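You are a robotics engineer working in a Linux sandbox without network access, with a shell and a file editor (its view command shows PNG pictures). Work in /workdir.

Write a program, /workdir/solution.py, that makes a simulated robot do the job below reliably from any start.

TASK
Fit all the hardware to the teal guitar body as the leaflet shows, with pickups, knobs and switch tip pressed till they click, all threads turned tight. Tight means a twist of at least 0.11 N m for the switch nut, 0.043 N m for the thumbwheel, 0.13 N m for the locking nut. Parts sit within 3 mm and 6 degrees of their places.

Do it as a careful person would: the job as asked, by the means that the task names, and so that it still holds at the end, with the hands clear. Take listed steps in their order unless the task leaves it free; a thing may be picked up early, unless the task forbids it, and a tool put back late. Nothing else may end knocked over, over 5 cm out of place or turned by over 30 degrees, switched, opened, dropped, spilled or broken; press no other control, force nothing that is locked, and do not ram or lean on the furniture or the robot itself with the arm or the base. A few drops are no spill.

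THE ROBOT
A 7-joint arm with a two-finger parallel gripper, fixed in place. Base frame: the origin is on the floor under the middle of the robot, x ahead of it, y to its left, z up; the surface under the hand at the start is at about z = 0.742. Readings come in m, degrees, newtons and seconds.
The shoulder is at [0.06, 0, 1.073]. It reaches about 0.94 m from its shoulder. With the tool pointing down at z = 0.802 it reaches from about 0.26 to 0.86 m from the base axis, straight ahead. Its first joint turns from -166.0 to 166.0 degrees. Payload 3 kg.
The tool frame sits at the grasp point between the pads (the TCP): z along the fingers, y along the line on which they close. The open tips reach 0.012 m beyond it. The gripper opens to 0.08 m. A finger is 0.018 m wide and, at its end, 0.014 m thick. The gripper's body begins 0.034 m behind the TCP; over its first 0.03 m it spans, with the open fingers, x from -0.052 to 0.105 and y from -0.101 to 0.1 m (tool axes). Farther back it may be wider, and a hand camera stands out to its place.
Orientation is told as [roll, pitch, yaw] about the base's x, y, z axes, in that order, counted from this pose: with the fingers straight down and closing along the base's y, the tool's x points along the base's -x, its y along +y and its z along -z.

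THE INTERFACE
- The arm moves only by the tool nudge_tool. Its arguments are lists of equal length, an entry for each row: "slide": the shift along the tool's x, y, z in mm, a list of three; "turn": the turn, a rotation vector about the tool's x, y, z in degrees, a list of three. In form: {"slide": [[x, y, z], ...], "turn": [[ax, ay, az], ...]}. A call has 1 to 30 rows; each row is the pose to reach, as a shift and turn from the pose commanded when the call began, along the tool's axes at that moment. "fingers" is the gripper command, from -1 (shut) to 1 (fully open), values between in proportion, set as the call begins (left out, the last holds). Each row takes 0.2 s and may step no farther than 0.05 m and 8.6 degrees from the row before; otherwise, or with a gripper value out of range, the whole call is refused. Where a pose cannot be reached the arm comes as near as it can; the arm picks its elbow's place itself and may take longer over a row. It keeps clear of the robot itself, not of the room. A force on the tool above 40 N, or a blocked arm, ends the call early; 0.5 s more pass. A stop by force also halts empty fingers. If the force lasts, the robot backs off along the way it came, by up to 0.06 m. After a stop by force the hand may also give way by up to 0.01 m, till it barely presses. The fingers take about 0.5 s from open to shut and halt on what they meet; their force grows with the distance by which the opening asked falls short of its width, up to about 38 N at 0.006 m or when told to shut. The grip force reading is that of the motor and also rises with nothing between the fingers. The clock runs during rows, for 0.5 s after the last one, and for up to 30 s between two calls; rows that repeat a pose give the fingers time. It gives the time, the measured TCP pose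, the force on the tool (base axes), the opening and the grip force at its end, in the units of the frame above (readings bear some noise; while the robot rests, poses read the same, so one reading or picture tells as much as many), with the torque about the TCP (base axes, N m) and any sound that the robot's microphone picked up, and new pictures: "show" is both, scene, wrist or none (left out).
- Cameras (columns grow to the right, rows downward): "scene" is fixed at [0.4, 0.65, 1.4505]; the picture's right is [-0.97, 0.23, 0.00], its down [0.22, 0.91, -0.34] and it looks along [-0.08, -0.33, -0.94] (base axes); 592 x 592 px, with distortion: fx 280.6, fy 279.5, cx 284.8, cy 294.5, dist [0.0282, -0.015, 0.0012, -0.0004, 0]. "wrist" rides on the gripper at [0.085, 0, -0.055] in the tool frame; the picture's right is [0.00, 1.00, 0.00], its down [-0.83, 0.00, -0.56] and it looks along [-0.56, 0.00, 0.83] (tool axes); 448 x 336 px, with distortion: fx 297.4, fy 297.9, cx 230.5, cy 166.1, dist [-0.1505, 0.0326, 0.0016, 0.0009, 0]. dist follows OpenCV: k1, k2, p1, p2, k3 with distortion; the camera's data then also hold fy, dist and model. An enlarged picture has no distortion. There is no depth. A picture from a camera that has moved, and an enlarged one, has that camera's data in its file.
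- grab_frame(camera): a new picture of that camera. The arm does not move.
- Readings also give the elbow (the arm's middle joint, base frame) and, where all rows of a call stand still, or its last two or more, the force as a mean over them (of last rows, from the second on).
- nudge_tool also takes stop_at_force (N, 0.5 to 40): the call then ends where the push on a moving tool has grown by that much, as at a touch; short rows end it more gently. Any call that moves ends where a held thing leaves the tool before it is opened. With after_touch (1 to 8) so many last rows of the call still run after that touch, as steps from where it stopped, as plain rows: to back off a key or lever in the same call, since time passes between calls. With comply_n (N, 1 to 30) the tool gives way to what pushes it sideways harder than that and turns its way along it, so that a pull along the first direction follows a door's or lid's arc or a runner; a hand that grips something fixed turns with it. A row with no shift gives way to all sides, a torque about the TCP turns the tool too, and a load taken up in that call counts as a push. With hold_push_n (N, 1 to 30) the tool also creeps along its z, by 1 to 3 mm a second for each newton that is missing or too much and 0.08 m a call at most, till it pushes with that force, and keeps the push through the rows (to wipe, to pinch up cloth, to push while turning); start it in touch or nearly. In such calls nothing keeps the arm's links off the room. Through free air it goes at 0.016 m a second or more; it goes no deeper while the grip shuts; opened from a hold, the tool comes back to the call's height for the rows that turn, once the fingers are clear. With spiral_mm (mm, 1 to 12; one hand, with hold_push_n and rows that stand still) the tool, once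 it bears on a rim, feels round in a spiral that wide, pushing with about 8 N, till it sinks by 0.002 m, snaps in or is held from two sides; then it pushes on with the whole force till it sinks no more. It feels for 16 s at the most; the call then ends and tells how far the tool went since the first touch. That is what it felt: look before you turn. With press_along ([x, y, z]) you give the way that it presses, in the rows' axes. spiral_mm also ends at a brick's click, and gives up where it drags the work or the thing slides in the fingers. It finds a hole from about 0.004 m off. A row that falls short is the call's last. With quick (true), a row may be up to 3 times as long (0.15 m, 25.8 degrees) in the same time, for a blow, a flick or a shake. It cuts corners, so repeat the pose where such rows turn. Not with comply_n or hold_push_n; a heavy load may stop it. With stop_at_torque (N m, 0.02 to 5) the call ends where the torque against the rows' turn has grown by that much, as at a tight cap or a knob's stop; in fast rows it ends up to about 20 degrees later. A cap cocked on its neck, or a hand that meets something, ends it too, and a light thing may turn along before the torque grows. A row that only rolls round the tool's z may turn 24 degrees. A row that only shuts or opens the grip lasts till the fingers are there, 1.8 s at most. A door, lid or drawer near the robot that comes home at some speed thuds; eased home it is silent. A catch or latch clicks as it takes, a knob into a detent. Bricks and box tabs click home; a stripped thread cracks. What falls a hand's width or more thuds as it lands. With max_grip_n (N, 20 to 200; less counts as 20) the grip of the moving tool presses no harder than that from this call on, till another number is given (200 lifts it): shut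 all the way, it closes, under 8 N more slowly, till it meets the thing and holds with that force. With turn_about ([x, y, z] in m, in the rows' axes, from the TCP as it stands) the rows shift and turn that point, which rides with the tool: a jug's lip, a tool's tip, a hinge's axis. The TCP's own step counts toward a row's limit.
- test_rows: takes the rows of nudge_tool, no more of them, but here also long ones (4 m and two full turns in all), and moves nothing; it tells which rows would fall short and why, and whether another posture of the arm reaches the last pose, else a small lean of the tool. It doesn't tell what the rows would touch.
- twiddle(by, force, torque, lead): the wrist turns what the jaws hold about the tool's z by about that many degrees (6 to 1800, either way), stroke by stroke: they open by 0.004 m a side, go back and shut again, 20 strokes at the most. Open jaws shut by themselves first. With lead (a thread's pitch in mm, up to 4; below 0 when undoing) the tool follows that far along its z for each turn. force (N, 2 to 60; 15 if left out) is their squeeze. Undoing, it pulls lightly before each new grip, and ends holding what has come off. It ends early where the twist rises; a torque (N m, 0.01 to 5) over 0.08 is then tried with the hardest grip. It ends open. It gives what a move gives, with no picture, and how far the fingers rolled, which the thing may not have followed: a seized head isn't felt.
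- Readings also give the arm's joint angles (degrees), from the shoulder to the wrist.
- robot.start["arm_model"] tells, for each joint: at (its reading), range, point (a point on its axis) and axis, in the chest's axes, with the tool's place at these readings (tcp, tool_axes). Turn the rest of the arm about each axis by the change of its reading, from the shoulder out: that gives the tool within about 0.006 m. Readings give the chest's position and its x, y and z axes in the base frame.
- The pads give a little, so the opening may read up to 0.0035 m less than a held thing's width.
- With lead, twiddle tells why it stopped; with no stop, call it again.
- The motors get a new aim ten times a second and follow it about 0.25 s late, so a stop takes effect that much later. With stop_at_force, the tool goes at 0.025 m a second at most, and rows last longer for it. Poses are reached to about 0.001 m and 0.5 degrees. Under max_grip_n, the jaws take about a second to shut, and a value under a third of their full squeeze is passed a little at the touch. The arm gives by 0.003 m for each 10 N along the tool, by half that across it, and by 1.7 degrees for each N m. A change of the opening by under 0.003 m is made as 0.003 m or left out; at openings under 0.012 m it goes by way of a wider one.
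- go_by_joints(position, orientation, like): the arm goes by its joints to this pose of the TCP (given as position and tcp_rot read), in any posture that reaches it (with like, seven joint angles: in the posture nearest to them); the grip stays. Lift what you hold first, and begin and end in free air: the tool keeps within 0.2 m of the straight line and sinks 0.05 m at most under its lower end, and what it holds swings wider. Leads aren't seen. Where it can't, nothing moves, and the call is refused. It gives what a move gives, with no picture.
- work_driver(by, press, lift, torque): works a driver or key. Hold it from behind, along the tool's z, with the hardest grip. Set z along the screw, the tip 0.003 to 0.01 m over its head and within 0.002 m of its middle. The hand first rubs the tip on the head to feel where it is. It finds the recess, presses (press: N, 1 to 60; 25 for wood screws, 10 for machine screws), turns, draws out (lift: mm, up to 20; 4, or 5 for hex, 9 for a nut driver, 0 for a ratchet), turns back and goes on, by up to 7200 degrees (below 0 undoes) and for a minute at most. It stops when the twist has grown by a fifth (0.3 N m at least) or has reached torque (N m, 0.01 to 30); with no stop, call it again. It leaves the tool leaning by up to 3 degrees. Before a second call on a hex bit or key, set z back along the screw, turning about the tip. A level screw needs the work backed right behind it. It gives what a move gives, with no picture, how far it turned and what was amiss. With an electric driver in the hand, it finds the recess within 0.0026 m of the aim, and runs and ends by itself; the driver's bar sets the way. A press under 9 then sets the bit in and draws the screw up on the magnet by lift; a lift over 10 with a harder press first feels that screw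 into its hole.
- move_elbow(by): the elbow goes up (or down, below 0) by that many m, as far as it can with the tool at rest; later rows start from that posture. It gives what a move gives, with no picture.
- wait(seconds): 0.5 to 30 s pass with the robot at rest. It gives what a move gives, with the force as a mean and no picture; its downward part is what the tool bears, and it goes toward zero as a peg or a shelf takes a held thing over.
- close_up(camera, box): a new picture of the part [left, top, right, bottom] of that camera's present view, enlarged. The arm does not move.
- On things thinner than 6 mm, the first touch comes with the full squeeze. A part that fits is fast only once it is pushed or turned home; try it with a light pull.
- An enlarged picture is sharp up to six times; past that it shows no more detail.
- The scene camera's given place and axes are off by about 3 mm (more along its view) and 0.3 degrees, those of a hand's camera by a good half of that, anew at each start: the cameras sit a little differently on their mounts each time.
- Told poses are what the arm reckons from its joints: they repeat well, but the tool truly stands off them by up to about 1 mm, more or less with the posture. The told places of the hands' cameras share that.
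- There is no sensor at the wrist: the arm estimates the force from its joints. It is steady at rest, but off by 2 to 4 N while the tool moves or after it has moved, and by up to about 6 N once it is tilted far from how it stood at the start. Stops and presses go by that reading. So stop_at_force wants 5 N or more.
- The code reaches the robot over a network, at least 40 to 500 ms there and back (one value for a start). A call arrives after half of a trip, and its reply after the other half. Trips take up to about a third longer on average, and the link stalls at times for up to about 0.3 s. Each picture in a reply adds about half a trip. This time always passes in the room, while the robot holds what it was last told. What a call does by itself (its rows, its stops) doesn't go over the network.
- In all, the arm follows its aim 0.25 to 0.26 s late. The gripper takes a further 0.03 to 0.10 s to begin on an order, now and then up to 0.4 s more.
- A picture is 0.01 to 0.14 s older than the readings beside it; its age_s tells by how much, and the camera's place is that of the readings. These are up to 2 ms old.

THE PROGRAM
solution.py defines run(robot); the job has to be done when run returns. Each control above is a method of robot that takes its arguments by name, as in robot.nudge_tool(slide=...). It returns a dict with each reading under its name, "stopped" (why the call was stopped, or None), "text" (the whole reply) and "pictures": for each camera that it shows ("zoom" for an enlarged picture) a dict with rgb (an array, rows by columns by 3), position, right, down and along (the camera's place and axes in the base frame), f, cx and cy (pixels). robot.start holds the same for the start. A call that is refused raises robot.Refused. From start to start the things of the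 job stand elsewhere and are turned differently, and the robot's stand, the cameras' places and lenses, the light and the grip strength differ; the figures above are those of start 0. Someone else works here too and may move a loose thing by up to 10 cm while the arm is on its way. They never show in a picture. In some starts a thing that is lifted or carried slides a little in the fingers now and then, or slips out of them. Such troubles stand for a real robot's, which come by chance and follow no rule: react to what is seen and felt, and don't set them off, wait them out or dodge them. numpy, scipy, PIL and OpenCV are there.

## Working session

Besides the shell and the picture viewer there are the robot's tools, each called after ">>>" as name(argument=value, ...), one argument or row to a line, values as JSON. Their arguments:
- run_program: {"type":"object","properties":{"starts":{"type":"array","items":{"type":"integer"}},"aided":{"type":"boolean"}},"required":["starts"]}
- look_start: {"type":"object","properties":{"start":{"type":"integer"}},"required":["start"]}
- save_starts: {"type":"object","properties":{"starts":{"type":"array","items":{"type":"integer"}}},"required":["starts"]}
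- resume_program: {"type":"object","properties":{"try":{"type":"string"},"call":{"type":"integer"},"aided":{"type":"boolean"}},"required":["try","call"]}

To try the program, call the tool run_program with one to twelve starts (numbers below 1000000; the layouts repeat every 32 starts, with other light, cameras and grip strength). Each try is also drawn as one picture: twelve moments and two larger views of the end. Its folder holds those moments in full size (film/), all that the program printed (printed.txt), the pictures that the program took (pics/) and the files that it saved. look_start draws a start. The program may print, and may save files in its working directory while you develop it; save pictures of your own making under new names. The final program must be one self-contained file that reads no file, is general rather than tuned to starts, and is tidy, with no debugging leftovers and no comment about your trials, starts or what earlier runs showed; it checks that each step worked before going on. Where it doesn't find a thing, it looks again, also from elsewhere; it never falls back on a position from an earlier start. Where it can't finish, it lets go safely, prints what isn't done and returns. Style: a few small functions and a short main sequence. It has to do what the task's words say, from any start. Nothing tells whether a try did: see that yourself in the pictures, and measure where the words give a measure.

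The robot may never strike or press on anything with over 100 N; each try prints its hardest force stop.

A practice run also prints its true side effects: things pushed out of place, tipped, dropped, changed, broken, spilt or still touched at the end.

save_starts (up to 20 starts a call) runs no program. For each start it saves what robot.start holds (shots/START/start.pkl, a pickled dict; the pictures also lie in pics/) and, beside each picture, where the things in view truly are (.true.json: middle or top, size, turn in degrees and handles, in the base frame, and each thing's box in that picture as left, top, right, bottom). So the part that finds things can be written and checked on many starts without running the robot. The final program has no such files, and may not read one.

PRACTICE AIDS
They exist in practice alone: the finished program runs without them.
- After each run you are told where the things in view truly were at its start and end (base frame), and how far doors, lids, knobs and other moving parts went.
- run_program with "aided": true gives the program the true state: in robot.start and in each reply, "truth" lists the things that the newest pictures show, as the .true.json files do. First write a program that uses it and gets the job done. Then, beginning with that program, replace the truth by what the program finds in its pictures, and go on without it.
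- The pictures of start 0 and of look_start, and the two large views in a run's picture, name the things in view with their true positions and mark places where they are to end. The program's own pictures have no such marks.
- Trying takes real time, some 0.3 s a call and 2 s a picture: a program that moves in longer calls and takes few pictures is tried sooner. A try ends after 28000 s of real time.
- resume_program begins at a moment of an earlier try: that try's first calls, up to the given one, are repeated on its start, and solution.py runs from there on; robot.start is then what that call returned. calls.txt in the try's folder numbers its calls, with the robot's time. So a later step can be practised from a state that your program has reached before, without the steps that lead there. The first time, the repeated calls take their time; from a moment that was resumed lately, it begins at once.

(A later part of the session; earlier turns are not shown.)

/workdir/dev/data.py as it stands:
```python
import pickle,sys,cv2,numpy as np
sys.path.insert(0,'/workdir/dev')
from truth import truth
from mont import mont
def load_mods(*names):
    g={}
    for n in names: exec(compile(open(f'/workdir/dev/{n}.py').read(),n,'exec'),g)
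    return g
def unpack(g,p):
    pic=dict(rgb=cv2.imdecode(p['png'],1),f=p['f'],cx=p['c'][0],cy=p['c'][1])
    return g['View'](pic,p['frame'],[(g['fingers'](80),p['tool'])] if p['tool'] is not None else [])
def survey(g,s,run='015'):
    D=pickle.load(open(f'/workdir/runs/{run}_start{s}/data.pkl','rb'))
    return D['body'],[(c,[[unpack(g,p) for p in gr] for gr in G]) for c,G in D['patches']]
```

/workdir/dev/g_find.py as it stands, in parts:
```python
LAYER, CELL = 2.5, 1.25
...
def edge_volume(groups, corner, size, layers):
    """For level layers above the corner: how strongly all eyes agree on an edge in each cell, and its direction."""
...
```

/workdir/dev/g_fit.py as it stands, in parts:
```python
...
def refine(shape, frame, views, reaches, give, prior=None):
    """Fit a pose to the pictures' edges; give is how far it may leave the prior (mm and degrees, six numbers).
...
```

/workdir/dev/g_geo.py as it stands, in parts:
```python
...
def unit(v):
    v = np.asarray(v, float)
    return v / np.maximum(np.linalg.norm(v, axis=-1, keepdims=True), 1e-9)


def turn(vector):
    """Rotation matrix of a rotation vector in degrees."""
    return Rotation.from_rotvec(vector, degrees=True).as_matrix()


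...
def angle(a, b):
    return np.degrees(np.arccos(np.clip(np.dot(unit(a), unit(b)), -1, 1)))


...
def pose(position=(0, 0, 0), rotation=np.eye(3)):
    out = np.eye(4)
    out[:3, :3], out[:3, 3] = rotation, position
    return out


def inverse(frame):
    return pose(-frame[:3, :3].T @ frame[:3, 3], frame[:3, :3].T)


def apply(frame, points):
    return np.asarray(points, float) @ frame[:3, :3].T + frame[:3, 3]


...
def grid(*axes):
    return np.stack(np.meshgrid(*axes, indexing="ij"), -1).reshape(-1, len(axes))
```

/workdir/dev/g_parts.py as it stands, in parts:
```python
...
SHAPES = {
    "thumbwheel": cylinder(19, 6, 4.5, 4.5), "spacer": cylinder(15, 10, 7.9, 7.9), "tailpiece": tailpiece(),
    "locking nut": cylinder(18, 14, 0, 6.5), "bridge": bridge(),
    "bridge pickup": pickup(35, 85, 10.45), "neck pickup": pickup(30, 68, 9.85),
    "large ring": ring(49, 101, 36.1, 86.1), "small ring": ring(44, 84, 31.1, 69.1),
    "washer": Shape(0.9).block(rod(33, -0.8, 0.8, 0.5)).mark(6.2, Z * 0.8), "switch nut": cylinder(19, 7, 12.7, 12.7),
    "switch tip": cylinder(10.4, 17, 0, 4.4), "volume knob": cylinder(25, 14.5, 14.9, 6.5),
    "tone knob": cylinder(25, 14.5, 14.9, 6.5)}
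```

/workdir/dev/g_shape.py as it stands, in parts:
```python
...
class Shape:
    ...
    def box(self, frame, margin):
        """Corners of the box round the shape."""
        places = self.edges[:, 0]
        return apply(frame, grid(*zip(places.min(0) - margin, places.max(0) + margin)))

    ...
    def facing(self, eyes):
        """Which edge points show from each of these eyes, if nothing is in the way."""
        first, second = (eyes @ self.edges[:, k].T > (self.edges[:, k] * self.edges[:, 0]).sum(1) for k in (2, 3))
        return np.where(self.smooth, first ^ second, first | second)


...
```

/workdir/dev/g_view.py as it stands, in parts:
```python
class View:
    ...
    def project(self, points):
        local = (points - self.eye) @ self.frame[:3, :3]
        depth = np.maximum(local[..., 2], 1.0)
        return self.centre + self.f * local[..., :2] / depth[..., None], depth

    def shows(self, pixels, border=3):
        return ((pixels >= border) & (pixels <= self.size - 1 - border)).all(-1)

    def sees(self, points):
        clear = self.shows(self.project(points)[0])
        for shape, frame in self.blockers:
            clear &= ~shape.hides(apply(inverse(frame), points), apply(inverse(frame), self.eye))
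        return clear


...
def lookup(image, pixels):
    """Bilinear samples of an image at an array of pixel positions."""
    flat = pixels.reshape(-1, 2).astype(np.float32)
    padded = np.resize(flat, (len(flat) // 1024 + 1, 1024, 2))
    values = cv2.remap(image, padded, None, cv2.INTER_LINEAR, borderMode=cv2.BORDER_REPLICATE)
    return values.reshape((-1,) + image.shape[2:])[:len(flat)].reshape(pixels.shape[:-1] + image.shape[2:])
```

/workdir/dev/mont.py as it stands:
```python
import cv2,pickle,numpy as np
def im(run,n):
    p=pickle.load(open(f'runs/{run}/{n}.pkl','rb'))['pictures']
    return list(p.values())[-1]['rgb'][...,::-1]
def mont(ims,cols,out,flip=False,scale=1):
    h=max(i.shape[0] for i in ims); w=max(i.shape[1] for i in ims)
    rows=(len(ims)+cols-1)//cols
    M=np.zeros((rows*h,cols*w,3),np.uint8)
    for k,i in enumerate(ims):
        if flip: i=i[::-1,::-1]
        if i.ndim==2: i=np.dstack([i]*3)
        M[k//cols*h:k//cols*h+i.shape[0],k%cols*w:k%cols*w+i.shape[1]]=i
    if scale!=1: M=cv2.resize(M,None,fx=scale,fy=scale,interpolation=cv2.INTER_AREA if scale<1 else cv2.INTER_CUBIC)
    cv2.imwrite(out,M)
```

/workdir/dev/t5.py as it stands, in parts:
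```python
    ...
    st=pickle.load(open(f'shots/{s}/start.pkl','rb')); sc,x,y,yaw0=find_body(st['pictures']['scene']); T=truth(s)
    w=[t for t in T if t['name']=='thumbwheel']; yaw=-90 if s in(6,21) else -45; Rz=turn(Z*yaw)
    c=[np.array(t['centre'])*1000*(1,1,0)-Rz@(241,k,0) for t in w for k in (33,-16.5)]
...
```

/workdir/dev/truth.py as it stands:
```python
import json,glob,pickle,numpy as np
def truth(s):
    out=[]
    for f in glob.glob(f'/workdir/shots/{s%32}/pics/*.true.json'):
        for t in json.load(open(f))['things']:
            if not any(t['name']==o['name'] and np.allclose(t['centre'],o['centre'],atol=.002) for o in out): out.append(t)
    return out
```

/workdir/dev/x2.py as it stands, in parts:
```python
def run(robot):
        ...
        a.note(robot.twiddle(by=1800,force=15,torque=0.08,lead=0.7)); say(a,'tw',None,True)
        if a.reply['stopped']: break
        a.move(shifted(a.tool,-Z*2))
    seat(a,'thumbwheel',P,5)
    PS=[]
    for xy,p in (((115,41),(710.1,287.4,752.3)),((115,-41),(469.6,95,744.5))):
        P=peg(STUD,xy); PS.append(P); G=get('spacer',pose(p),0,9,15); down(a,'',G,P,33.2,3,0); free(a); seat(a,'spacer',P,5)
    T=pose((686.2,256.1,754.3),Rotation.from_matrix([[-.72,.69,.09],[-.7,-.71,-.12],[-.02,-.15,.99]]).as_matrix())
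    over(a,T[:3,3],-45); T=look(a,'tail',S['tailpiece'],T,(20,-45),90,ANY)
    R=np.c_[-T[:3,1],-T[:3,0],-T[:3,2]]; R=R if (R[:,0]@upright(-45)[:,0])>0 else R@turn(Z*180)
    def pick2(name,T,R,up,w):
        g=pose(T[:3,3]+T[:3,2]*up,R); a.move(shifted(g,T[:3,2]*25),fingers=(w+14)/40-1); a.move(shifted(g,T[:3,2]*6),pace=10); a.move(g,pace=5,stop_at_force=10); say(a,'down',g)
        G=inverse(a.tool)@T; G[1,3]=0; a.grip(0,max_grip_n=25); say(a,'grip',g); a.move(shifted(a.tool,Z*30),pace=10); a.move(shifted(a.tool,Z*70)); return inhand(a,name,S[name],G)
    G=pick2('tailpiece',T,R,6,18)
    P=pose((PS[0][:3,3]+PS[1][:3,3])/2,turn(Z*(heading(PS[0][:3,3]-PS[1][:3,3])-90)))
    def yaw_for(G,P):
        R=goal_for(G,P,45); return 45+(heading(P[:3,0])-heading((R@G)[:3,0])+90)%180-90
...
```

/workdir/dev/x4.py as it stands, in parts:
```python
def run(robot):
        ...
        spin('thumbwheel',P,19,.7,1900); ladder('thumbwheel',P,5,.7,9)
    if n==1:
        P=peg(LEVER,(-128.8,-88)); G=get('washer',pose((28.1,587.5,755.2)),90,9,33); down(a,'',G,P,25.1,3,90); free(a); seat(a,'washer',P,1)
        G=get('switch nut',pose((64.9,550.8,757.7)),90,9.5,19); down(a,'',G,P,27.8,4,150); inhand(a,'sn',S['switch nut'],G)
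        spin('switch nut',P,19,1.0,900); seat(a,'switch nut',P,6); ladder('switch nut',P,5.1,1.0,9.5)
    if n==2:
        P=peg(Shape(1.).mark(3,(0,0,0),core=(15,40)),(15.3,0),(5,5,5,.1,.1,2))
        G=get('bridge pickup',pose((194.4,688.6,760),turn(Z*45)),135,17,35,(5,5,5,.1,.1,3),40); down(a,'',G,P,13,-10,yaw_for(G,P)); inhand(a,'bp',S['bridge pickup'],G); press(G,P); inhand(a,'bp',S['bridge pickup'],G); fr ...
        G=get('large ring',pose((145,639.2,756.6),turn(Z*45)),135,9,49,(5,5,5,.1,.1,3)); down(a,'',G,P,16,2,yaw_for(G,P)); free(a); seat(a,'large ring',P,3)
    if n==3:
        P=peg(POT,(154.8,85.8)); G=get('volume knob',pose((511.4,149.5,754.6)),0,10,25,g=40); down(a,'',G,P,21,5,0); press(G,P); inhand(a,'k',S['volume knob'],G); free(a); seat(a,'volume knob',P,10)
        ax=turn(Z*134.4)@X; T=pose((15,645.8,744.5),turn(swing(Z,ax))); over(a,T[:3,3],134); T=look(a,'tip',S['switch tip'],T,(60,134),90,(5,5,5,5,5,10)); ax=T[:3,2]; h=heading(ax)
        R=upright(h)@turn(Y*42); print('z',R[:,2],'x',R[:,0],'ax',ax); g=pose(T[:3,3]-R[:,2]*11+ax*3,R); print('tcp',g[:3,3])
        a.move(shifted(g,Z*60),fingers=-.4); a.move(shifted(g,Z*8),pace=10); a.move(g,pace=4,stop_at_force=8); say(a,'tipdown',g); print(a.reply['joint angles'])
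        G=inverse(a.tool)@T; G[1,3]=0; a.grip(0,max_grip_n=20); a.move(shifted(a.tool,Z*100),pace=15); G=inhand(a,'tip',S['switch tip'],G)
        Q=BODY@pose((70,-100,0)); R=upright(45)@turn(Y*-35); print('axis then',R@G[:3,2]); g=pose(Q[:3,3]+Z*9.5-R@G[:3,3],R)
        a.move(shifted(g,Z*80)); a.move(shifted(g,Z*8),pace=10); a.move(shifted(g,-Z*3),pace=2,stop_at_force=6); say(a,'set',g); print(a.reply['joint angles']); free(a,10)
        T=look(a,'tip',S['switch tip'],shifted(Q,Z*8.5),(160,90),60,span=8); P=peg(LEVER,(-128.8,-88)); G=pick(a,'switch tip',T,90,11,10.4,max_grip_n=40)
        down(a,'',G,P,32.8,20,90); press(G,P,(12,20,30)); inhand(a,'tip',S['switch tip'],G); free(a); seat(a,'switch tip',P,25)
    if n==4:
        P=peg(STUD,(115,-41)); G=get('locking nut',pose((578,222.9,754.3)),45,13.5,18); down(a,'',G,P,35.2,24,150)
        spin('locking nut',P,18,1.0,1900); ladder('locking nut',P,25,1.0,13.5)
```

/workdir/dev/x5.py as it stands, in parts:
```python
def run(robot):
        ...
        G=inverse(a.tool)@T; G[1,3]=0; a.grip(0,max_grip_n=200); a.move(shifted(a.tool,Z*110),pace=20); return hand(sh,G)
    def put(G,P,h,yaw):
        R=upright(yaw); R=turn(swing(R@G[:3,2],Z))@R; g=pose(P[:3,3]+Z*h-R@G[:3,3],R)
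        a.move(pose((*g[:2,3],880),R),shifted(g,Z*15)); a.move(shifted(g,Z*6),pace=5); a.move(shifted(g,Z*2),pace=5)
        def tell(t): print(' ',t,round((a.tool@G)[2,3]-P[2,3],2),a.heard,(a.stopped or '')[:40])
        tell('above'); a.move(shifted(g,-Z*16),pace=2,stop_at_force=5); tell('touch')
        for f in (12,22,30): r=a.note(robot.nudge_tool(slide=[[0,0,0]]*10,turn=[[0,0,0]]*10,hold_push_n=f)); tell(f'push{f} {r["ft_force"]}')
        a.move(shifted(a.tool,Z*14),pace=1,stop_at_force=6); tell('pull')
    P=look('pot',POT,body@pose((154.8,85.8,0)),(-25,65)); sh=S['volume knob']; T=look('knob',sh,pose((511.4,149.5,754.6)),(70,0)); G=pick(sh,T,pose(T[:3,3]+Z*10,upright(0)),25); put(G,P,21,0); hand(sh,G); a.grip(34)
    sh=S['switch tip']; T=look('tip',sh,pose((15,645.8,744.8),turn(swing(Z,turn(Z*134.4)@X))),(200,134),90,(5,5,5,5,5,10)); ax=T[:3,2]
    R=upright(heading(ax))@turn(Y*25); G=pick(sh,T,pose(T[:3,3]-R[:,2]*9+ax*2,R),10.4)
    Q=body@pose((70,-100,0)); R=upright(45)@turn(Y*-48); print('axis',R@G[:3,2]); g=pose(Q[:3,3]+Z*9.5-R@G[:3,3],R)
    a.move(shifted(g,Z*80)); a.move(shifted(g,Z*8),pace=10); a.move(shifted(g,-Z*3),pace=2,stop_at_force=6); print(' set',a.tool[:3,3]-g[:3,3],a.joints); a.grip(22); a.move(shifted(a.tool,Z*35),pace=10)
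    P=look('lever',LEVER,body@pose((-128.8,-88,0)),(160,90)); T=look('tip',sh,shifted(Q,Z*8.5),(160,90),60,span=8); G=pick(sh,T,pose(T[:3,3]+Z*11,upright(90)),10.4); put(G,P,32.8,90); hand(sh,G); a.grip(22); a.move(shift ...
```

View /workdir/v/a.png

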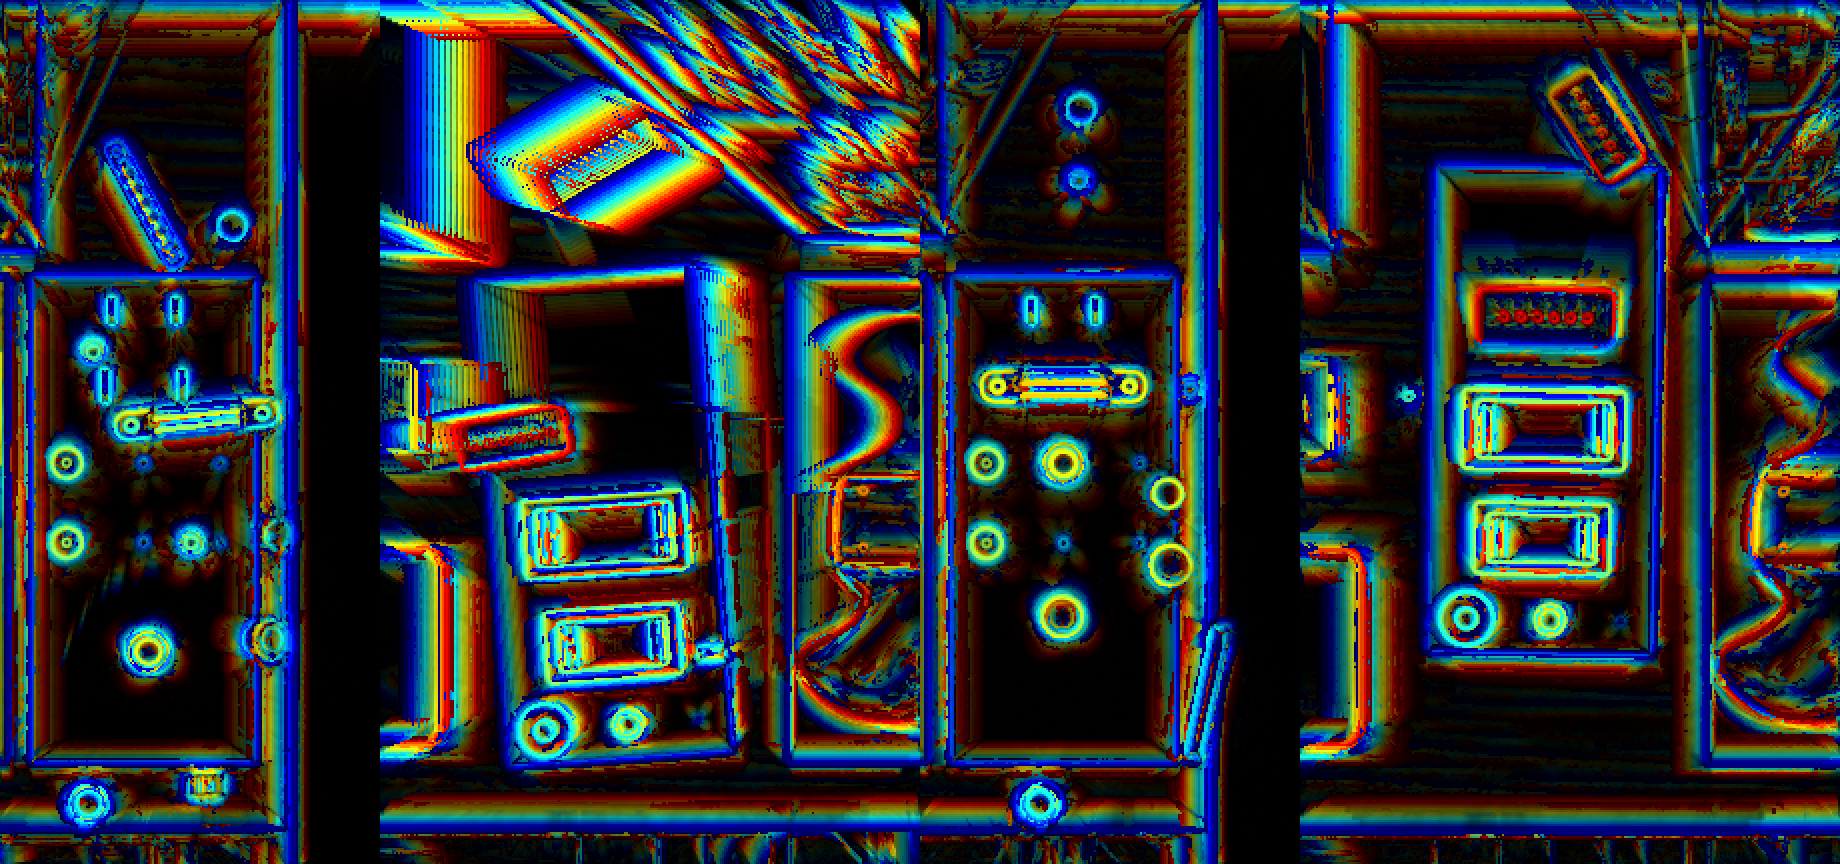

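```bash
cd /workdir; cat >> dev/g_find.py <<'E'


def lies(shape):
    """The rotations in which a part may lie about."""
    if shape.round:
        leans = [(tilt, yaw) for tilt, step in ((0, 360), (20, 60), (40, 36), (62, 30), (90, 18))
                 for yaw in range(0, 180 if tilt == 90 else 360, step)]
        return [turn(Z * yaw) @ turn(Y * tilt) for tilt, yaw in leans]
    leans = [(0, 0), (20, 0), (-20, 0), (0, 11), (0, -11), (90, 0), (-90, 0)]
    return [turn(Z * yaw) @ turn(X * dip) @ turn(Y * roll) for roll, dip in leans for yaw in range(0, 180, 5)]


@functools.lru_cache(maxsize=None)
def templates(shape):
    """For each way of lying: the rotation, the height of the middle, and edge points with their directions."""
    eyes, out = grid((-110, 110), (-110, 110), [350]), []
    for rotation in lies(shape):
        edges = shape.edges[np.nonzero(shape.facing(eyes @ rotation))[1], :2] @ rotation.T
        edges = edges[np.abs(edges[:, 1, 2]) < 0.7]
        edges = edges[np.random.default_rng(0).permutation(len(edges))[:64]]
        bins = np.round(np.arctan2(edges[:, 1, 1], edges[:, 1, 0]) * 8 / np.pi).astype(int) % 8
        out.append((rotation, -(shape.edges[:, 0] @ rotation[2]).min(), edges[:, 0], bins))
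    return out


def oriented(volume, shrink):
    """A volume's edge strength for eight directions, in whole numbers, with a blank rim."""
    layers, rows, columns = volume.shape
    volume = volume.reshape(layers, rows // shrink, shrink, columns // shrink, shrink).mean((2, 4))
    volume = np.pad(volume, ((0, 12), (0, 0), (0, 0)))
    return np.stack([(np.maximum(-(volume * np.exp(-1j * np.pi / 4 * k)).real, -0.3) * 100).astype(np.int16)
                     for k in range(8)])


def propose(shape, strength, cell, count):
    """The poses, in the volume's frame, where the shape best matches the edges."""
    _, _, rows, columns = strength.shape
    flat, rim = np.pad(strength.reshape(8, -1), ((0, 0), (64 * columns,) * 2)), 64 * columns
    best = np.zeros(8 * rows * columns, np.int16)
    choice = np.zeros(len(best), np.int16)
    for k, (_, height, points, bins) in enumerate(templates(shape)):
        cells = np.round((points + Z * height) / (cell, cell, LAYER)).astype(int)
        total = np.zeros(len(best), np.int16)
        for start, direction in zip(cells @ (columns, 1, rows * columns) + rim, bins):
            total += flat[direction, start:start + len(best)]
        choice[total > best] = k
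        np.maximum(best, total, out=best)
    best, choice = best.reshape(8, rows, columns), choice.reshape(8, rows, columns)
    top = best.max(0)
    peaks = np.argwhere(top == ndimage.maximum_filter(top, 9))
    for i, j in sorted(peaks, key=lambda peak: -top[tuple(peak)])[:count]:
        layer = best[:, i, j].argmax()
        rotation, height = templates(shape)[choice[layer, i, j]][:2]
        place = (np.array([i, j]) + 0.5) * cell - CELL / 2
        yield top[i, j] / 6400, pose((*place, layer * LAYER + height), rotation)
E
cat > dev/t7.py <<'E'
import sys,time; sys.path.insert(0,'/workdir/dev')
from data import *
np.set_printoptions(precision=2,suppress=True,linewidth=200)
g=load_mods('g_geo','g_view','g_shape','g_parts','g_fit','g_arm','g_body','g_find'); globals().update(g)
for n,sh in SHAPES.items(): sh.round=np.ptp(sh.edges[:,0,1])<40
RIGHT=['thumbwheel','spacer','tailpiece','locking nut','bridge','volume knob','tone knob']
NAMES={'small pickup ring':'small ring','large pickup ring':'large ring','switch washer':'washer'}
for s in map(int,sys.argv[1:]):
    body,P=survey(g,s); body[2,3]=784; T=truth(s)
    for pi,x0,nx in (((0,1),200,190),((2,3),-460,270)):
        corner=body@pose((x0,-215,-44)); size=(nx,432)
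        V=edge_volume(P[pi[0]][1]+P[pi[1]][1],corner,size,18); O={k:oriented(V,k) for k in (1,2)}
        for n,sh in SHAPES.items():
            if (n in RIGHT)!=(x0>0): continue
            t=time.time(); k=1 if sh.round else 2; out=[]
            for sc,p in propose(sh,O[k],CELL*k,8):
                p=corner@p; tag=''
                for q in T:
                    d=np.array(q['centre'])*1000-p[:3,3]
                    if np.linalg.norm(d[:2])<9: tag=(f"*{np.linalg.norm(d):.0f}mm,{angle(p[:3,2],Z):.0f}/{q['tilt']}" if NAMES.get(q['name'],q['name'])==n else q['name'][:4])
                out.append(f'{sc:.2f}{tag}')
            print(s,n,f'{time.time()-t:.1f}s',*out)
E
python3 dev/t7.py 14 1
```

```text
14 thumbwheel 0.2s 0.54tail 0.54 0.53 0.41 0.40 0.40 0.39 0.39
14 spacer 0.2s 0.43tail 0.42tail 0.42tail 0.41 0.40 0.40 0.39 0.39
14 tailpiece 0.3s 0.26 0.24 0.24 0.23 0.22 0.22 0.21 0.21
14 locking nut 0.2s 0.49tail 0.49tail 0.49tail 0.49 0.37 0.37 0.36 0.36
14 bridge 0.3s 0.24 0.23 0.23 0.23 0.22 0.20 0.20 0.20
14 volume knob 0.2s 0.47tail 0.46tail 0.34 0.34 0.34 0.33brid 0.32 0.32
14 tone knob 0.2s 0.47tail 0.46tail 0.34 0.34 0.34 0.33brid 0.32 0.32
14 bridge pickup 0.4s 0.25 0.24 0.22 0.22 0.21 0.21 0.21 0.21
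14 neck pickup 0.4s 0.29 0.26 0.26 0.25 0.24 0.23 0.23 0.22
14 large ring 0.4s 0.30 0.28 0.27 0.26 0.25 0.24 0.24 0.23
14 small ring 0.4s 0.26 0.26 0.25 0.25 0.24 0.24 0.23 0.23
14 washer 0.3s 0.53 0.50 0.49 0.41 0.41 0.40 0.40 0.40
14 switch nut 0.3s 0.56 0.55 0.55 0.54swit 0.51 0.50 0.50 0.50
14 switch tip 0.3s 0.43 0.37 0.36 0.35 0.35 0.35 0.35 0.33
1 thumbwheel 0.2s 0.54 0.53 0.41 0.41 0.40 0.39 0.39 0.39
1 spacer 0.2s 0.42tail 0.42 0.42tail 0.42tail 0.41 0.41 0.40 0.40
1 tailpiece 0.2s 0.32 0.28 0.25 0.25 0.25 0.24thum 0.23 0.21
1 locking nut 0.2s 0.49tail 0.49 0.49 0.39 0.38 0.38 0.37 0.37
1 bridge 0.2s 0.29 0.26tail 0.25 0.22 0.21 0.21 0.21 0.20
1 volume knob 0.2s 0.48tail 0.35 0.34 0.34 0.34 0.34 0.33 0.33
1 tone knob 0.2s 0.48tail 0.35 0.34 0.34 0.34 0.34 0.33 0.33
1 bridge pickup 0.3s 0.24 0.24larg 0.24 0.23smal 0.21 0.20 0.20 0.20
1 neck pickup 0.3s 0.28 0.26 0.25larg 0.24 0.24smal 0.23 0.22 0.22
1 large ring 0.3s 0.30 0.27 0.26 0.26 0.24 0.24 0.24 0.24
1 small ring 0.3s 0.27 0.27 0.26 0.25 0.25 0.25 0.25 0.25larg
1 washer 0.3s 0.53 0.52 0.51 0.51 0.51 0.43 0.41 0.41
1 switch nut 0.3s 0.58 0.57 0.54 0.53 0.53 0.53 0.53 0.52
1 switch tip 0.3s 0.37 0.36 0.35 0.35 0.35 0.32 0.32 0.31
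```

```bash
cd /workdir; sed -i 's/np.maximum(-(volume \* np.exp/np.maximum((volume * np.exp/' dev/g_find.py; python3 dev/t7.py 14 1 12 2
```

```text
14 thumbwheel 0.2s 0.77*1mm,0/0 0.76*0mm,0/0 0.67tone 0.61 0.58lock 0.57spac 0.56 0.56spac
14 spacer 0.2s 0.64tone 0.62*3mm,0/0 0.62*1mm,0/0 0.60 0.53volu 0.46 0.46 0.45
14 tailpiece 0.3s 0.46*4mm,0/24 0.38 0.38 0.38 0.38 0.37 0.37 0.37
14 locking nut 0.2s 0.67tone 0.65thum 0.64thum 0.63 0.61*2mm,0/0 0.53spac 0.50spac 0.47tail
14 bridge 0.3s 0.47*2mm,0/0 0.43tail 0.36 0.36 0.36 0.36 0.36 0.35
14 volume knob 0.2s 0.67tone 0.64 0.50*1mm,40/35 0.46thum 0.46thum 0.43*2mm,90/90 0.41 0.40tail
14 tone knob 0.2s 0.67*1mm,0/0 0.64 0.50volu 0.46thum 0.46thum 0.43volu 0.41 0.40tail
14 bridge pickup 0.4s 0.47larg 0.38*6mm,0/0 0.37smal 0.34 0.34 0.33 0.32 0.31
14 neck pickup 0.4s 0.48 0.39larg 0.38 0.37smal 0.34 0.34*2mm,0/0 0.34 0.33
14 large ring 0.4s 0.64*2mm,0/0 0.44 0.44smal 0.33 0.32 0.31brid 0.30 0.30
14 small ring 0.4s 0.63*2mm,0/0 0.59larg 0.34 0.33 0.33 0.32 0.31 0.31
14 washer 0.3s 0.81 0.67 0.66 0.65 0.63 0.63 0.62 0.61
14 switch nut 0.3s 0.73 0.73 0.71 0.68 0.67 0.65 0.65 0.65
14 switch tip 0.2s 0.59 0.59 0.50*1mm,90/90 0.46 0.44 0.44 0.39 0.39
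1 thumbwheel 0.2s 0.74 0.72*0mm,0/0 0.72*0mm,0/0 0.67 0.59lock 0.57spac 0.56tail 0.56
1 spacer 0.2s 0.68*0mm,0/0 0.65 0.64 0.53*1mm,0/0 0.49 0.49tail 0.49 0.48
1 tailpiece 0.2s 0.48*1mm,0/0 0.42 0.41 0.40 0.40 0.40 0.39 0.39
1 locking nut 0.2s 0.74 0.69 0.64thum 0.64thum 0.62*1mm,0/0 0.57*1mm,0/0 0.49 0.49
1 bridge 0.2s 0.47tail 0.40 0.40*2mm,0/90 0.39 0.39 0.38 0.38 0.37
1 volume knob 0.2s 0.68 0.66*1mm,0/0 0.62 0.59 0.48 0.47thum 0.47thum 0.40
1 tone knob 0.2s 0.68 0.66volu 0.62 0.59 0.48 0.47thum 0.47thum 0.40
1 bridge pickup 0.3s 0.50*1mm,0/0 0.39larg 0.38smal 0.34 0.32 0.28 0.28 0.28
1 neck pickup 0.3s 0.39 0.37smal 0.36 0.36 0.35 0.34 0.34 0.33
1 large ring 0.3s 0.71*2mm,0/0 0.48smal 0.32 0.32 0.32 0.31brid 0.28 0.28
1 small ring 0.3s 0.76*1mm,0/0 0.57larg 0.40 0.34 0.34 0.32brid 0.31 0.30
1 washer 0.3s 0.84*1mm,0/0 0.69 0.68 0.66 0.63 0.62 0.62 0.62
1 switch nut 0.2s 0.73*1mm,20/0 0.69 0.66 0.64 0.63 0.63 0.63 0.62
1 switch tip 0.2s 0.58swit 0.57swit 0.57swit 0.47*1mm,0/180 0.42 0.40 0.39 0.39
12 thumbwheel 0.2s 0.77*1mm,0/0 0.74*1mm,0/0 0.61lock 0.61tone 0.59 0.58lock 0.56 0.49
12 spacer 0.2s 0.66 0.65tone 0.61 0.58 0.48 0.47 0.45 0.45
12 tailpiece 0.2s 0.41*4mm,20/0 0.40 0.40 0.39 0.39 0.38 0.38 0.37
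12 locking nut 0.1s 0.67thum 0.66*2mm,0/0 0.65*1mm,0/0 0.65thum 0.61tone 0.56 0.46 0.45volu
12 bridge 0.2s 0.46tail 0.36 0.35 0.35 0.35 0.35 0.35 0.35
12 volume knob 0.2s 0.72tone 0.66*1mm,0/0 0.66 0.64*1mm,0/0 0.47thum 0.46thum 0.43 0.41lock
12 tone knob 0.1s 0.72*1mm,0/0 0.66volu 0.66 0.64volu 0.47thum 0.46thum 0.43 0.41lock
12 bridge pickup 0.3s 0.41larg 0.38smal 0.38 0.36 0.36 0.36 0.35 0.35
12 neck pickup 0.3s 0.44 0.37 0.37 0.37 0.36 0.36smal 0.35 0.35larg
12 large ring 0.3s 0.63*2mm,0/0 0.41smal 0.34 0.31 0.31 0.30 0.29 0.29
12 small ring 0.3s 0.68*1mm,0/0 0.55larg 0.54larg 0.33neck 0.32 0.31 0.31 0.31
12 washer 0.3s 0.82*2mm,0/0 0.65 0.65 0.64 0.62 0.62 0.61 0.61
12 switch nut 0.3s 0.74*1mm,0/0 0.66 0.63 0.62 0.61 0.61swit 0.61 0.61
12 switch tip 0.2s 0.61swit 0.60swit 0.49*1mm,90/90 0.45 0.45 0.44 0.43 0.43
2 thumbwheel 0.2s 0.72*3mm,0/0 0.68 0.67*3mm,20/0 0.59 0.57 0.55 0.55 0.53
2 spacer 0.2s 0.62 0.58*3mm,0/0 0.57 0.53*3mm,0/0 0.50lock 0.47lock 0.47 0.46
2 tailpiece 0.2s 0.40*3mm,0/0 0.38 0.37 0.37 0.37 0.36 0.36 0.35
2 locking nut 0.2s 0.70 0.62thum 0.61thum 0.61 0.45spac 0.44 0.43volu 0.43spac
2 bridge 0.2s 0.44tail 0.42 0.39*2mm,11/11 0.36 0.34 0.34 0.33 0.32
2 volume knob 0.2s 0.67 0.66 0.60 0.51*1mm,0/0 0.43thum 0.43thum 0.42 0.42
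2 tone knob 0.2s 0.67 0.66 0.60 0.51volu 0.43thum 0.43thum 0.42 0.42
2 bridge pickup 0.3s 0.45*2mm,0/0 0.41smal 0.41larg 0.35 0.32 0.29 0.29 0.29
2 neck pickup 0.3s 0.46 0.45smal 0.41larg 0.33 0.33 0.31 0.31 0.30*4mm,90/0
2 large ring 0.3s 0.68*5mm,0/0 0.43smal 0.31 0.30brid 0.29 0.29 0.28 0.28
2 small ring 0.3s 0.74*4mm,0/0 0.55larg 0.41 0.32 0.31brid 0.31 0.30 0.30
2 washer 0.2s 0.81*3mm,0/0 0.66 0.65 0.64 0.62 0.61 0.60 0.59
2 switch nut 0.2s 0.78*2mm,20/0 0.67 0.66 0.65 0.64 0.63 0.61 0.60
2 switch tip 0.3s 0.63swit 0.52swit 0.43 0.41 0.41 0.41 0.41 0.39
```

```bash
cd /workdir; cat > dev/t8.py <<'E'
import sys,time; sys.path.insert(0,'/workdir/dev')
from data import *
np.set_printoptions(precision=2,suppress=True,linewidth=200)
g=load_mods('g_geo','g_view','g_shape','g_parts','g_fit','g_arm','g_body','g_find'); globals().update(g)
rows=[]
names=['thumbwheel','spacer','tailpiece','locking nut','bridge','volume knob','tone knob','bridge pickup','neck pickup','large pickup ring','switch washer','switch nut','switch tip']
for s in (1,2,5,7,12,14,21,25,27,28,30):
    body,P=survey(g,s); T=truth(s); V=[v for c,G in P for gr in G for v in gr]; row=[]
    for n in names:
        q=[t for t in T if t['name']==n]; cells=[np.zeros((44,44,3),np.uint8)]*6
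        if q:
            p=np.array(q[0]['centre'])*1000; eyes=[]
            R=28 if 'pickup' in n else 18
            for v in V:
                px,d=v.project(p)
                if v.shows(px,20) and not any(np.allclose(v.eye,e) for e in eyes) and len(eyes)<6:
                    h=R*v.f/d; cells[len(eyes)]=cv2.resize(cv2.getRectSubPix(v.rgb,(int(2*h),int(2*h)),tuple(px)),(44,44),interpolation=cv2.INTER_AREA); eyes.append(v.eye)
        row.append(np.vstack([np.hstack(cells[:3]),np.hstack(cells[3:])]))
    rows.append(np.hstack(row))
cv2.imwrite('/workdir/v/a.png',cv2.resize(np.vstack(rows)[...,::-1],None,fx=1.15,fy=1.15))
E
python3 dev/t8.py
```

```text
(no output)
```

View /workdir/v/a.png

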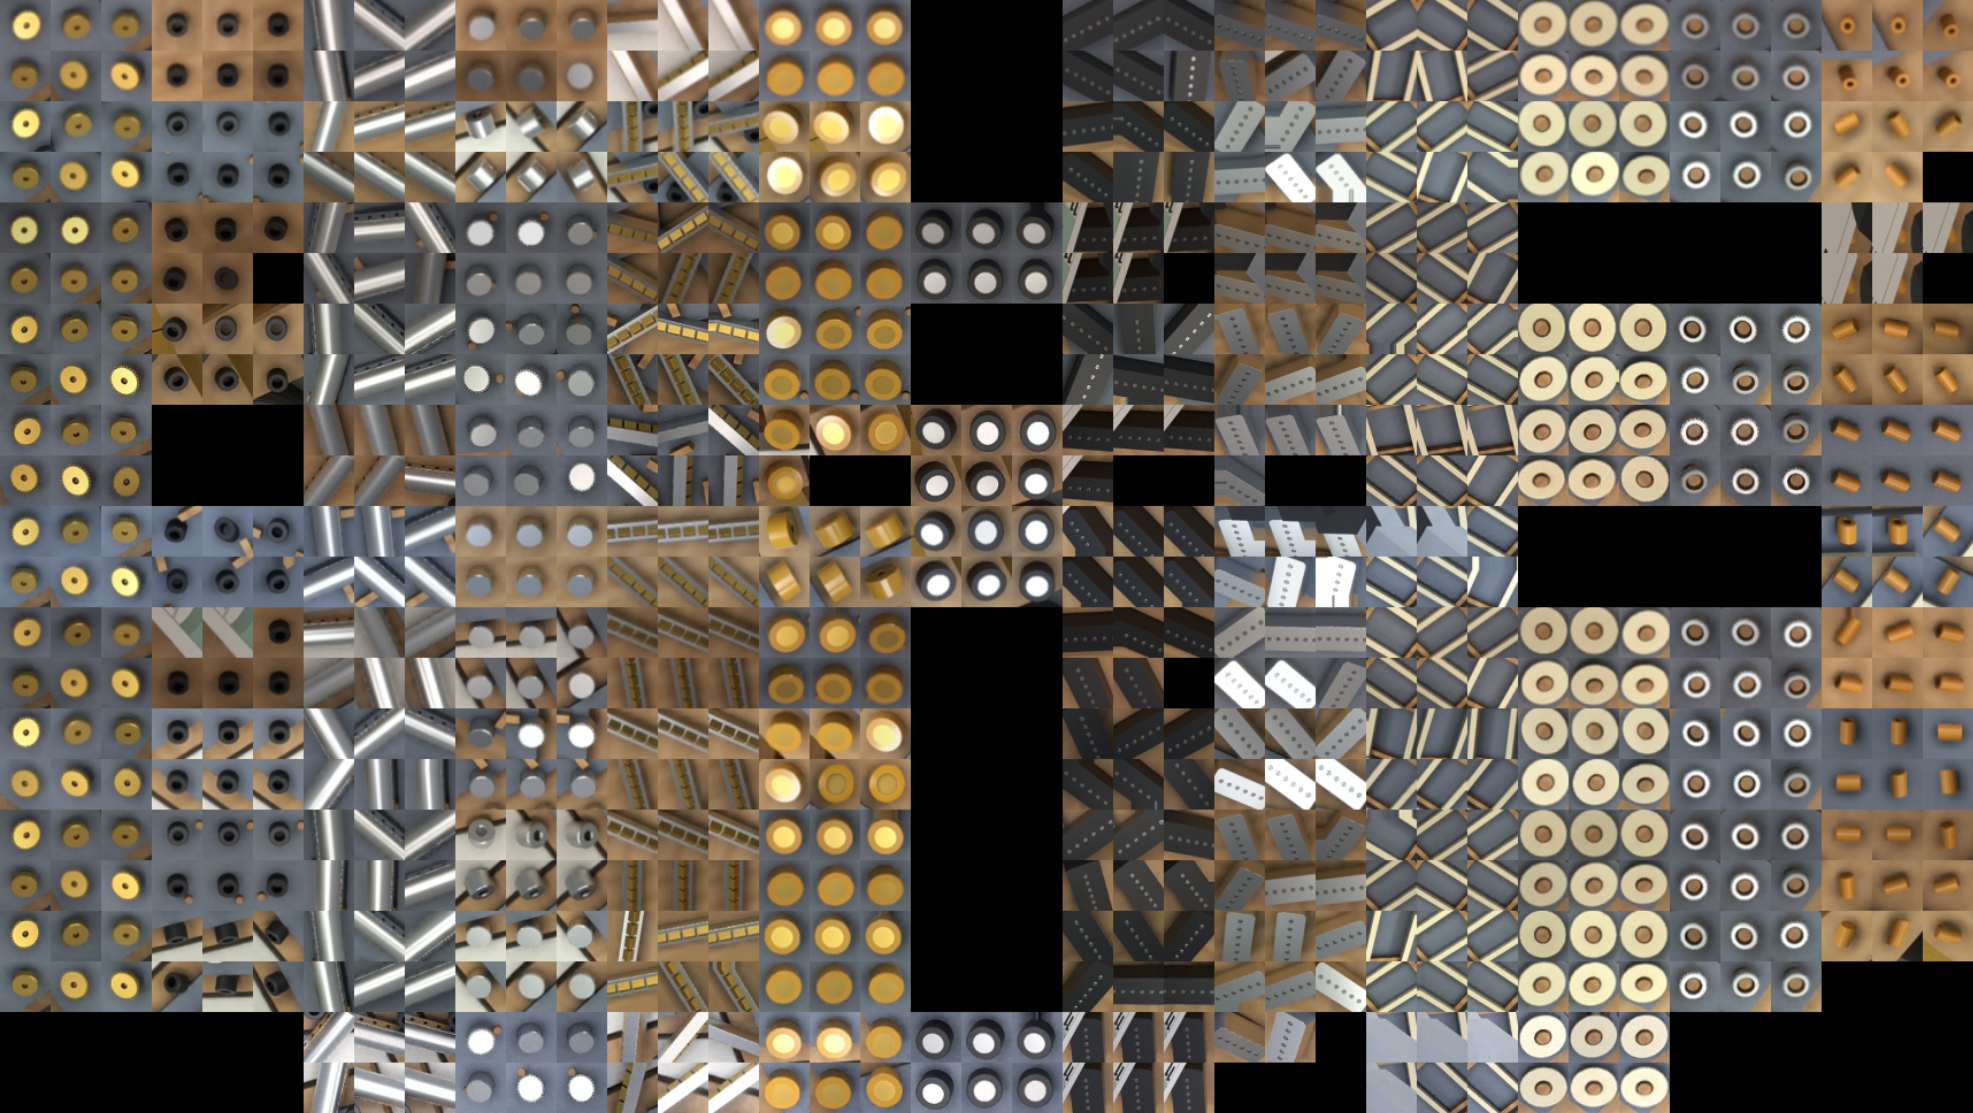

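```bash
cd /workdir; python3 - <<'E'
import re
s=open('dev/g_find.py').read()
s=s.replace('''        edges = edges[np.random.default_rng(0).permutation(len(edges))[:64]]
        bins = np.round(np.arctan2(edges[:, 1, 1], edges[:, 1, 0]) * 8 / np.pi).astype(int) % 8
        out.append((rotation, -(shape.edges[:, 0] @ rotation[2]).min(), edges[:, 0], bins))
''','''        bins = np.round(np.arctan2(edges[:, 1, 1], edges[:, 1, 0]) * 8 / np.pi).astype(int) % 8
        order = np.argsort(bins, kind="stable")
        shares = np.cumsum(np.bincount(bins)[bins[order]] ** -0.6)
        picks = order[np.searchsorted(shares, (np.arange(80) + 0.5) / 80 * shares[-1])]
        out.append((rotation, -(shape.edges[:, 0] @ rotation[2]).min(), edges[picks, 0], bins[picks]))
''').replace('6400','8000')
s+='''

def paint(shape, frame, views):
    """Warmth, greenness and brightness of what the pictures show just inside a shape's outline."""
    colours = []
    for view in views:
        rim = shape.edges[shape.facing(apply(inverse(frame), view.eye)[None])[0] & shape.outer][::3]
        points = apply(frame, rim[:, 0] - 2 * unit(rim[:, 0] * (1, 1, 0.3)))
        pixels = view.project(points[view.sees(points)])[0]
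        if len(pixels) > 8:
            red, green, blue = np.log(lookup(view.rgb, pixels).T + 25.0)
            colours.append(np.median([red - blue, green - (red + blue) / 2, green], axis=1))
    return np.median(colours, axis=0) if colours else np.zeros(3)


def showing(groups, shape, frame):
    """From each eye, the picture that shows most of a shape."""
    corners = np.r_[shape.box(frame, 0), shape.box(frame, 8)]
    views = [max(views, key=lambda view: view.shows(view.project(corners)[0]).sum()) for views in groups]
    return [view for view in views if view.sees(corners[:8]).sum() > 4]
'''
open('dev/g_find.py','w').write(s)
E
cat > dev/t9.py <<'E'
import sys,time; sys.path.insert(0,'/workdir/dev')
from data import *
np.set_printoptions(precision=2,suppress=True,linewidth=200)
g=load_mods('g_geo','g_view','g_shape','g_parts','g_fit','g_arm','g_body','g_find'); globals().update(g)
for n,sh in SHAPES.items(): sh.round=np.ptp(sh.edges[:,0,1])<40; sh.outer=np.abs(sh.edges[:,2]-sh.edges[:,3]).sum(1)>1e-6
RIGHT=['thumbwheel','spacer','tailpiece','locking nut','bridge','volume knob','tone knob']
NAMES={'small pickup ring':'small ring','large pickup ring':'large ring','switch washer':'washer'}
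res={}
for s in map(int,sys.argv[1:]):
    body,P=survey(g,s); body[2,3]=784; T=truth(s)
    allv=[v for c,G in P for gr in G for v in gr]
    pts=apply(body,grid(np.arange(-100,180,10),np.r_[-90:-50:10,50:80:10],[0])); cs=[]
    for v in allv:
        px=v.project(pts[v.sees(pts)])[0]
        if len(px)>5: r,gg,b=np.log(lookup(v.rgb,px).T+25.); cs.append(np.median([r-b,gg-(r+b)/2,gg],axis=1))
    teal=np.median(cs,0); print(s,'teal',teal,np.std(cs,0),flush=True)
    for pi,x0,nx in (((0,1),200,190),((2,3),-460,270)):
        corner=body@pose((x0,-215,-44)); size=(nx,432); G=P[pi[0]][1]+P[pi[1]][1]
        V=edge_volume(G,corner,size,18); O={k:oriented(V,k) for k in (1,2)}
        for n,sh in SHAPES.items():
            if (n in RIGHT)!=(x0>0): continue
            k=1 if sh.round else 2; C=[(sc,corner@p) for sc,p in propose(sh,O[k],CELL*k,60)]
            for q in T:
                if NAMES.get(q['name'],q['name'])!=n: continue
                m=[(i,sc,p) for i,(sc,p) in enumerate(C) if np.linalg.norm(np.array(q['centre'][:2])*1000-p[:2,3])<7]
                if not m: print('  miss',s,n,q['centre'],q['tilt']); continue
                i,sc,p=m[0]; vs=showing(G,sh,p); p,su=refine(sh,p,vs,(1.5,1.2,1,.8,.6,.5),(3,3,3,10,10,10))
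                res.setdefault(n,[]).append(np.r_[s,i,sc,su,np.linalg.norm(np.array(q['centre'])*1000-p[:3,3]),angle(p[:3,2],Z),q['tilt'],paint(sh,p,vs),teal])
pickle.dump(res,open('/tmp/res.pkl','wb'))
for n,r in res.items():
    r=np.array(r); print(n,len(r),'rank',r[:,1].astype(int),'\n  sc',np.percentile(r[:,2],(0,20,50)),'sup',np.percentile(r[:,3],(0,20,50)),'err',np.percentile(r[:,4],(50,80,100)),'tilt bad',[(int(a[0]),int(a[5]),int(a[6])) for a in r if abs(a[5]-a[6])>10],'\n  raw',r[:,7:10].mean(0),r[:,7:10].std(0),'rel',(r[:,7:10]-r[:,10:]).mean(0),(r[:,7:10]-r[:,10:]).std(0))
E
time python3 dev/t9.py 1 2 5 7 12 14 21 25 27 28 30
```

```text
1 teal [-0.2   0.19  5.25] [0.04 0.03 0.07]
2 teal [-0.24  0.22  5.29] [0.03 0.02 0.08]
5 teal [-0.18  0.2   5.11] [0.04 0.03 0.05]
  miss 5 bridge pickup [0.308, 0.748, 0.753] 0
  miss 5 switch tip [0.327, 0.693, 0.745] 90
7 teal [-0.19  0.21  5.24] [0.02 0.02 0.05]
12 teal [-0.22  0.2   5.2 ] [0.06 0.04 0.08]
14 teal [-0.31  0.19  5.34] [0.04 0.03 0.05]
  miss 14 bridge pickup [0.287, 0.836, 0.753] 0
21 teal [-0.2   0.2   5.13] [0.03 0.02 0.06]
25 teal [-0.24  0.2   5.28] [0.04 0.02 0.06]
27 teal [-0.21  0.21  5.19] [0.03 0.02 0.05]
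28 teal [-0.24  0.23  5.31] [0.04 0.03 0.06]
  miss 28 switch tip [0.154, 0.326, 0.745] 90
30 teal [-0.27  0.18  5.36] [0.09 0.06 0.11]
  miss 30 bridge pickup [0.227, 0.806, 0.753] 0
thumbwheel 19 rank [1 2 2 0 0 1 0 1 0 1 0 1 0 1 0 2 0 1 0] 
  sc [0.63 0.67 0.71] sup [0.55 0.58 0.59] err [1.32 2.97 3.39] tilt bad [] 
  raw [0.7  0.19 5.3 ] [0.04 0.01 0.08] rel [ 0.93 -0.01  0.06] [0.01 0.01 0.07]
spacer 17 rank [ 0  3  0  3  0  0  2  1  0  3  0  0  3  0  5 16  2] 
  sc [0.35 0.45 0.59] sup [0.35 0.49 0.59] err [1.95 3.04 4.79] tilt bad [(28, 58, 43)] 
  raw [ 0.   -0.    4.36] [0.05 0.01 0.19] rel [ 0.23 -0.21 -0.88] [0.02 0.   0.16]
tailpiece 11 rank [0 0 0 0 0 0 0 0 0 0 0] 
  sc [0.32 0.36 0.39] sup [0.41 0.44 0.47] err [0.78 1.82 2.76] tilt bad [(1, 10, 0)] 
  raw [0.02 0.   4.87] [0.06 0.01 0.11] rel [ 0.25 -0.2  -0.38] [0.05 0.01 0.08]
locking nut 22 rank [ 5  4  9 10  2  4  2 10  3  1  4 12  5  0  5  6 15  0  9  7  2  3] 
  sc [0.3  0.36 0.58] sup [0.16 0.45 0.53] err [1.41 1.97 5.  ] tilt bad [(27, 53, 130)] 
  raw [0.01 0.01 5.25] [0.05 0.01 0.21] rel [ 0.24 -0.2   0.  ] [0.03 0.01 0.23]
bridge 11 rank [1 1 0 0 3 0 0 0 0 0 1] 
  sc [0.23 0.28 0.32] sup [0.16 0.18 0.47] err [1.84 3.6  4.77] tilt bad [(1, 5, 90), (12, 5, 90), (30, 1, 90)] 
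  raw [0.2  0.02 4.93] [0.12 0.02 0.18] rel [ 0.43 -0.18 -0.32] [0.11 0.01 0.15]
volume knob 15 rank [1 3 0 1 1 3 1 5 4 1 5 0 1 0 2] 
  sc [0.39 0.49 0.65] sup [0.42 0.56 0.61] err [1.19 2.64 3.68] tilt bad [] 
  raw [0.86 0.19 5.14] [0.16 0.05 0.13] rel [ 1.1  -0.01 -0.11] [0.16 0.05 0.12]
bridge pickup 8 rank [0 0 1 0 0 0 4 0] 
  sc [0.23 0.27 0.31] sup [0.45 0.68 0.72] err [2.42 3.12 3.77] tilt bad [(12, 87, 0)] 
  raw [ 0.05 -0.    4.26] [0.05 0.01 0.1 ] rel [ 0.27 -0.21 -0.97] [0.05 0.   0.1 ]
neck pickup 11 rank [11  3 18  2  3  2  2  2  2  2 48] 
  sc [0.18 0.21 0.28] sup [0.23 0.48 0.55] err [1.67 3.06 5.74] tilt bad [(5, 98, 0), (30, 92, 7)] 
  raw [0.05 0.01 5.01] [0.14 0.01 0.23] rel [ 0.28 -0.2  -0.24] [0.12 0.01 0.2 ]
large ring 11 rank [0 0 0 0 0 0 0 0 0 0 0] 
  sc [0.5  0.57 0.59] sup [0.61 0.72 0.73] err [1.16 1.76 2.22] tilt bad [] 
  raw [0.21 0.06 5.48] [0.05 0.01 0.07] rel [ 0.43 -0.15  0.24] [0.02 0.   0.03]
small ring 11 rank [0 0 0 0 0 0 0 0 0 0 0] 
  sc [0.53 0.56 0.6 ] sup [0.56 0.68 0.72] err [1.1  2.07 2.97] tilt bad [] 
  raw [0.21 0.06 5.48] [0.05 0.01 0.07] rel [ 0.43 -0.15  0.24] [0.02 0.   0.03]
washer 9 rank [0 0 0 0 0 0 0 0 0] 
  sc [0.73 0.77 0.81] sup [0.71 0.74 0.77] err [1.39 2.04 2.8 ] tilt bad [] 
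  raw [0.22 0.06 5.48] [0.03 0.01 0.05] rel [ 0.44 -0.15  0.23] [0.01 0.   0.03]
switch nut 8 rank [0 0 0 0 0 0 0 0] 
  sc [0.71 0.73 0.77] sup [0.54 0.61 0.65] err [1.41 2.53 3.76] tilt bad [(2, 16, 0)] 
  raw [0.03 0.01 5.49] [0.02 0.01 0.09] rel [ 0.25 -0.2   0.25] [0.01 0.   0.09]
switch tip 8 rank [ 2 15  2  2  2  2  1  2] 
  sc [0.33 0.41 0.46] sup [0.35 0.38 0.4 ] err [1.39 2.3  4.17] tilt bad [(1, 2, 180)] 
  raw [0.96 0.14 4.86] [0.07 0.02 0.1 ] rel [ 1.18 -0.07 -0.37] [0.05 0.01 0.08]
tone knob 6 rank [2 3 0 0 1 3] 
  sc [0.49 0.55 0.63] sup [0.61 0.65 0.68] err [1.34 2.07 3.06] tilt bad [] 
  raw [-0.02 -0.01  4.41] [0.05 0.01 0.17] rel [ 0.22 -0.21 -0.84] [0.01 0.   0.13]
real	2m26.602s
user	3m30.775s
sys	0m3.714s
```

```bash
cd /workdir; cat > dev/t10.py <<'E'
import sys,time; sys.path.insert(0,'/workdir/dev')
from data import *
g=load_mods('g_geo','g_view','g_shape','g_parts','g_fit','g_arm','g_body','g_find'); globals().update(g)
rows=[]
for s,n,R in ((1,'bridge',55),(12,'bridge',55),(30,'bridge',55),(28,'switch tip',25),(27,'locking nut',25),(2,'locking nut',25)):
    body,P=survey(g,s); T=truth(s); V=[v for c,G in P for gr in G for v in gr]
    q=max([t for t in T if t['name']==n],key=lambda t:t['tilt']); p=np.array(q['centre'])*1000; eyes=[]; cells=[]
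    for v in sorted(V,key=lambda v:-v.f/v.project(p)[1]):
        px,d=v.project(p)
        if v.shows(px,45) and not any(np.allclose(v.eye,e) for e in eyes) and len(eyes)<6:
            h=R*v.f/d; cells.append(cv2.resize(cv2.getRectSubPix(v.rgb,(int(2*h),int(2*h)),tuple(px)),(260,260),interpolation=cv2.INTER_CUBIC)[...,::-1]); eyes.append(v.eye)
    rows+=(cells+[np.zeros((260,260,3),np.uint8)]*6)[:6]
mont(rows,6,'/workdir/v/a.png')
E
python3 dev/t10.py
```

```text
(no output)
```

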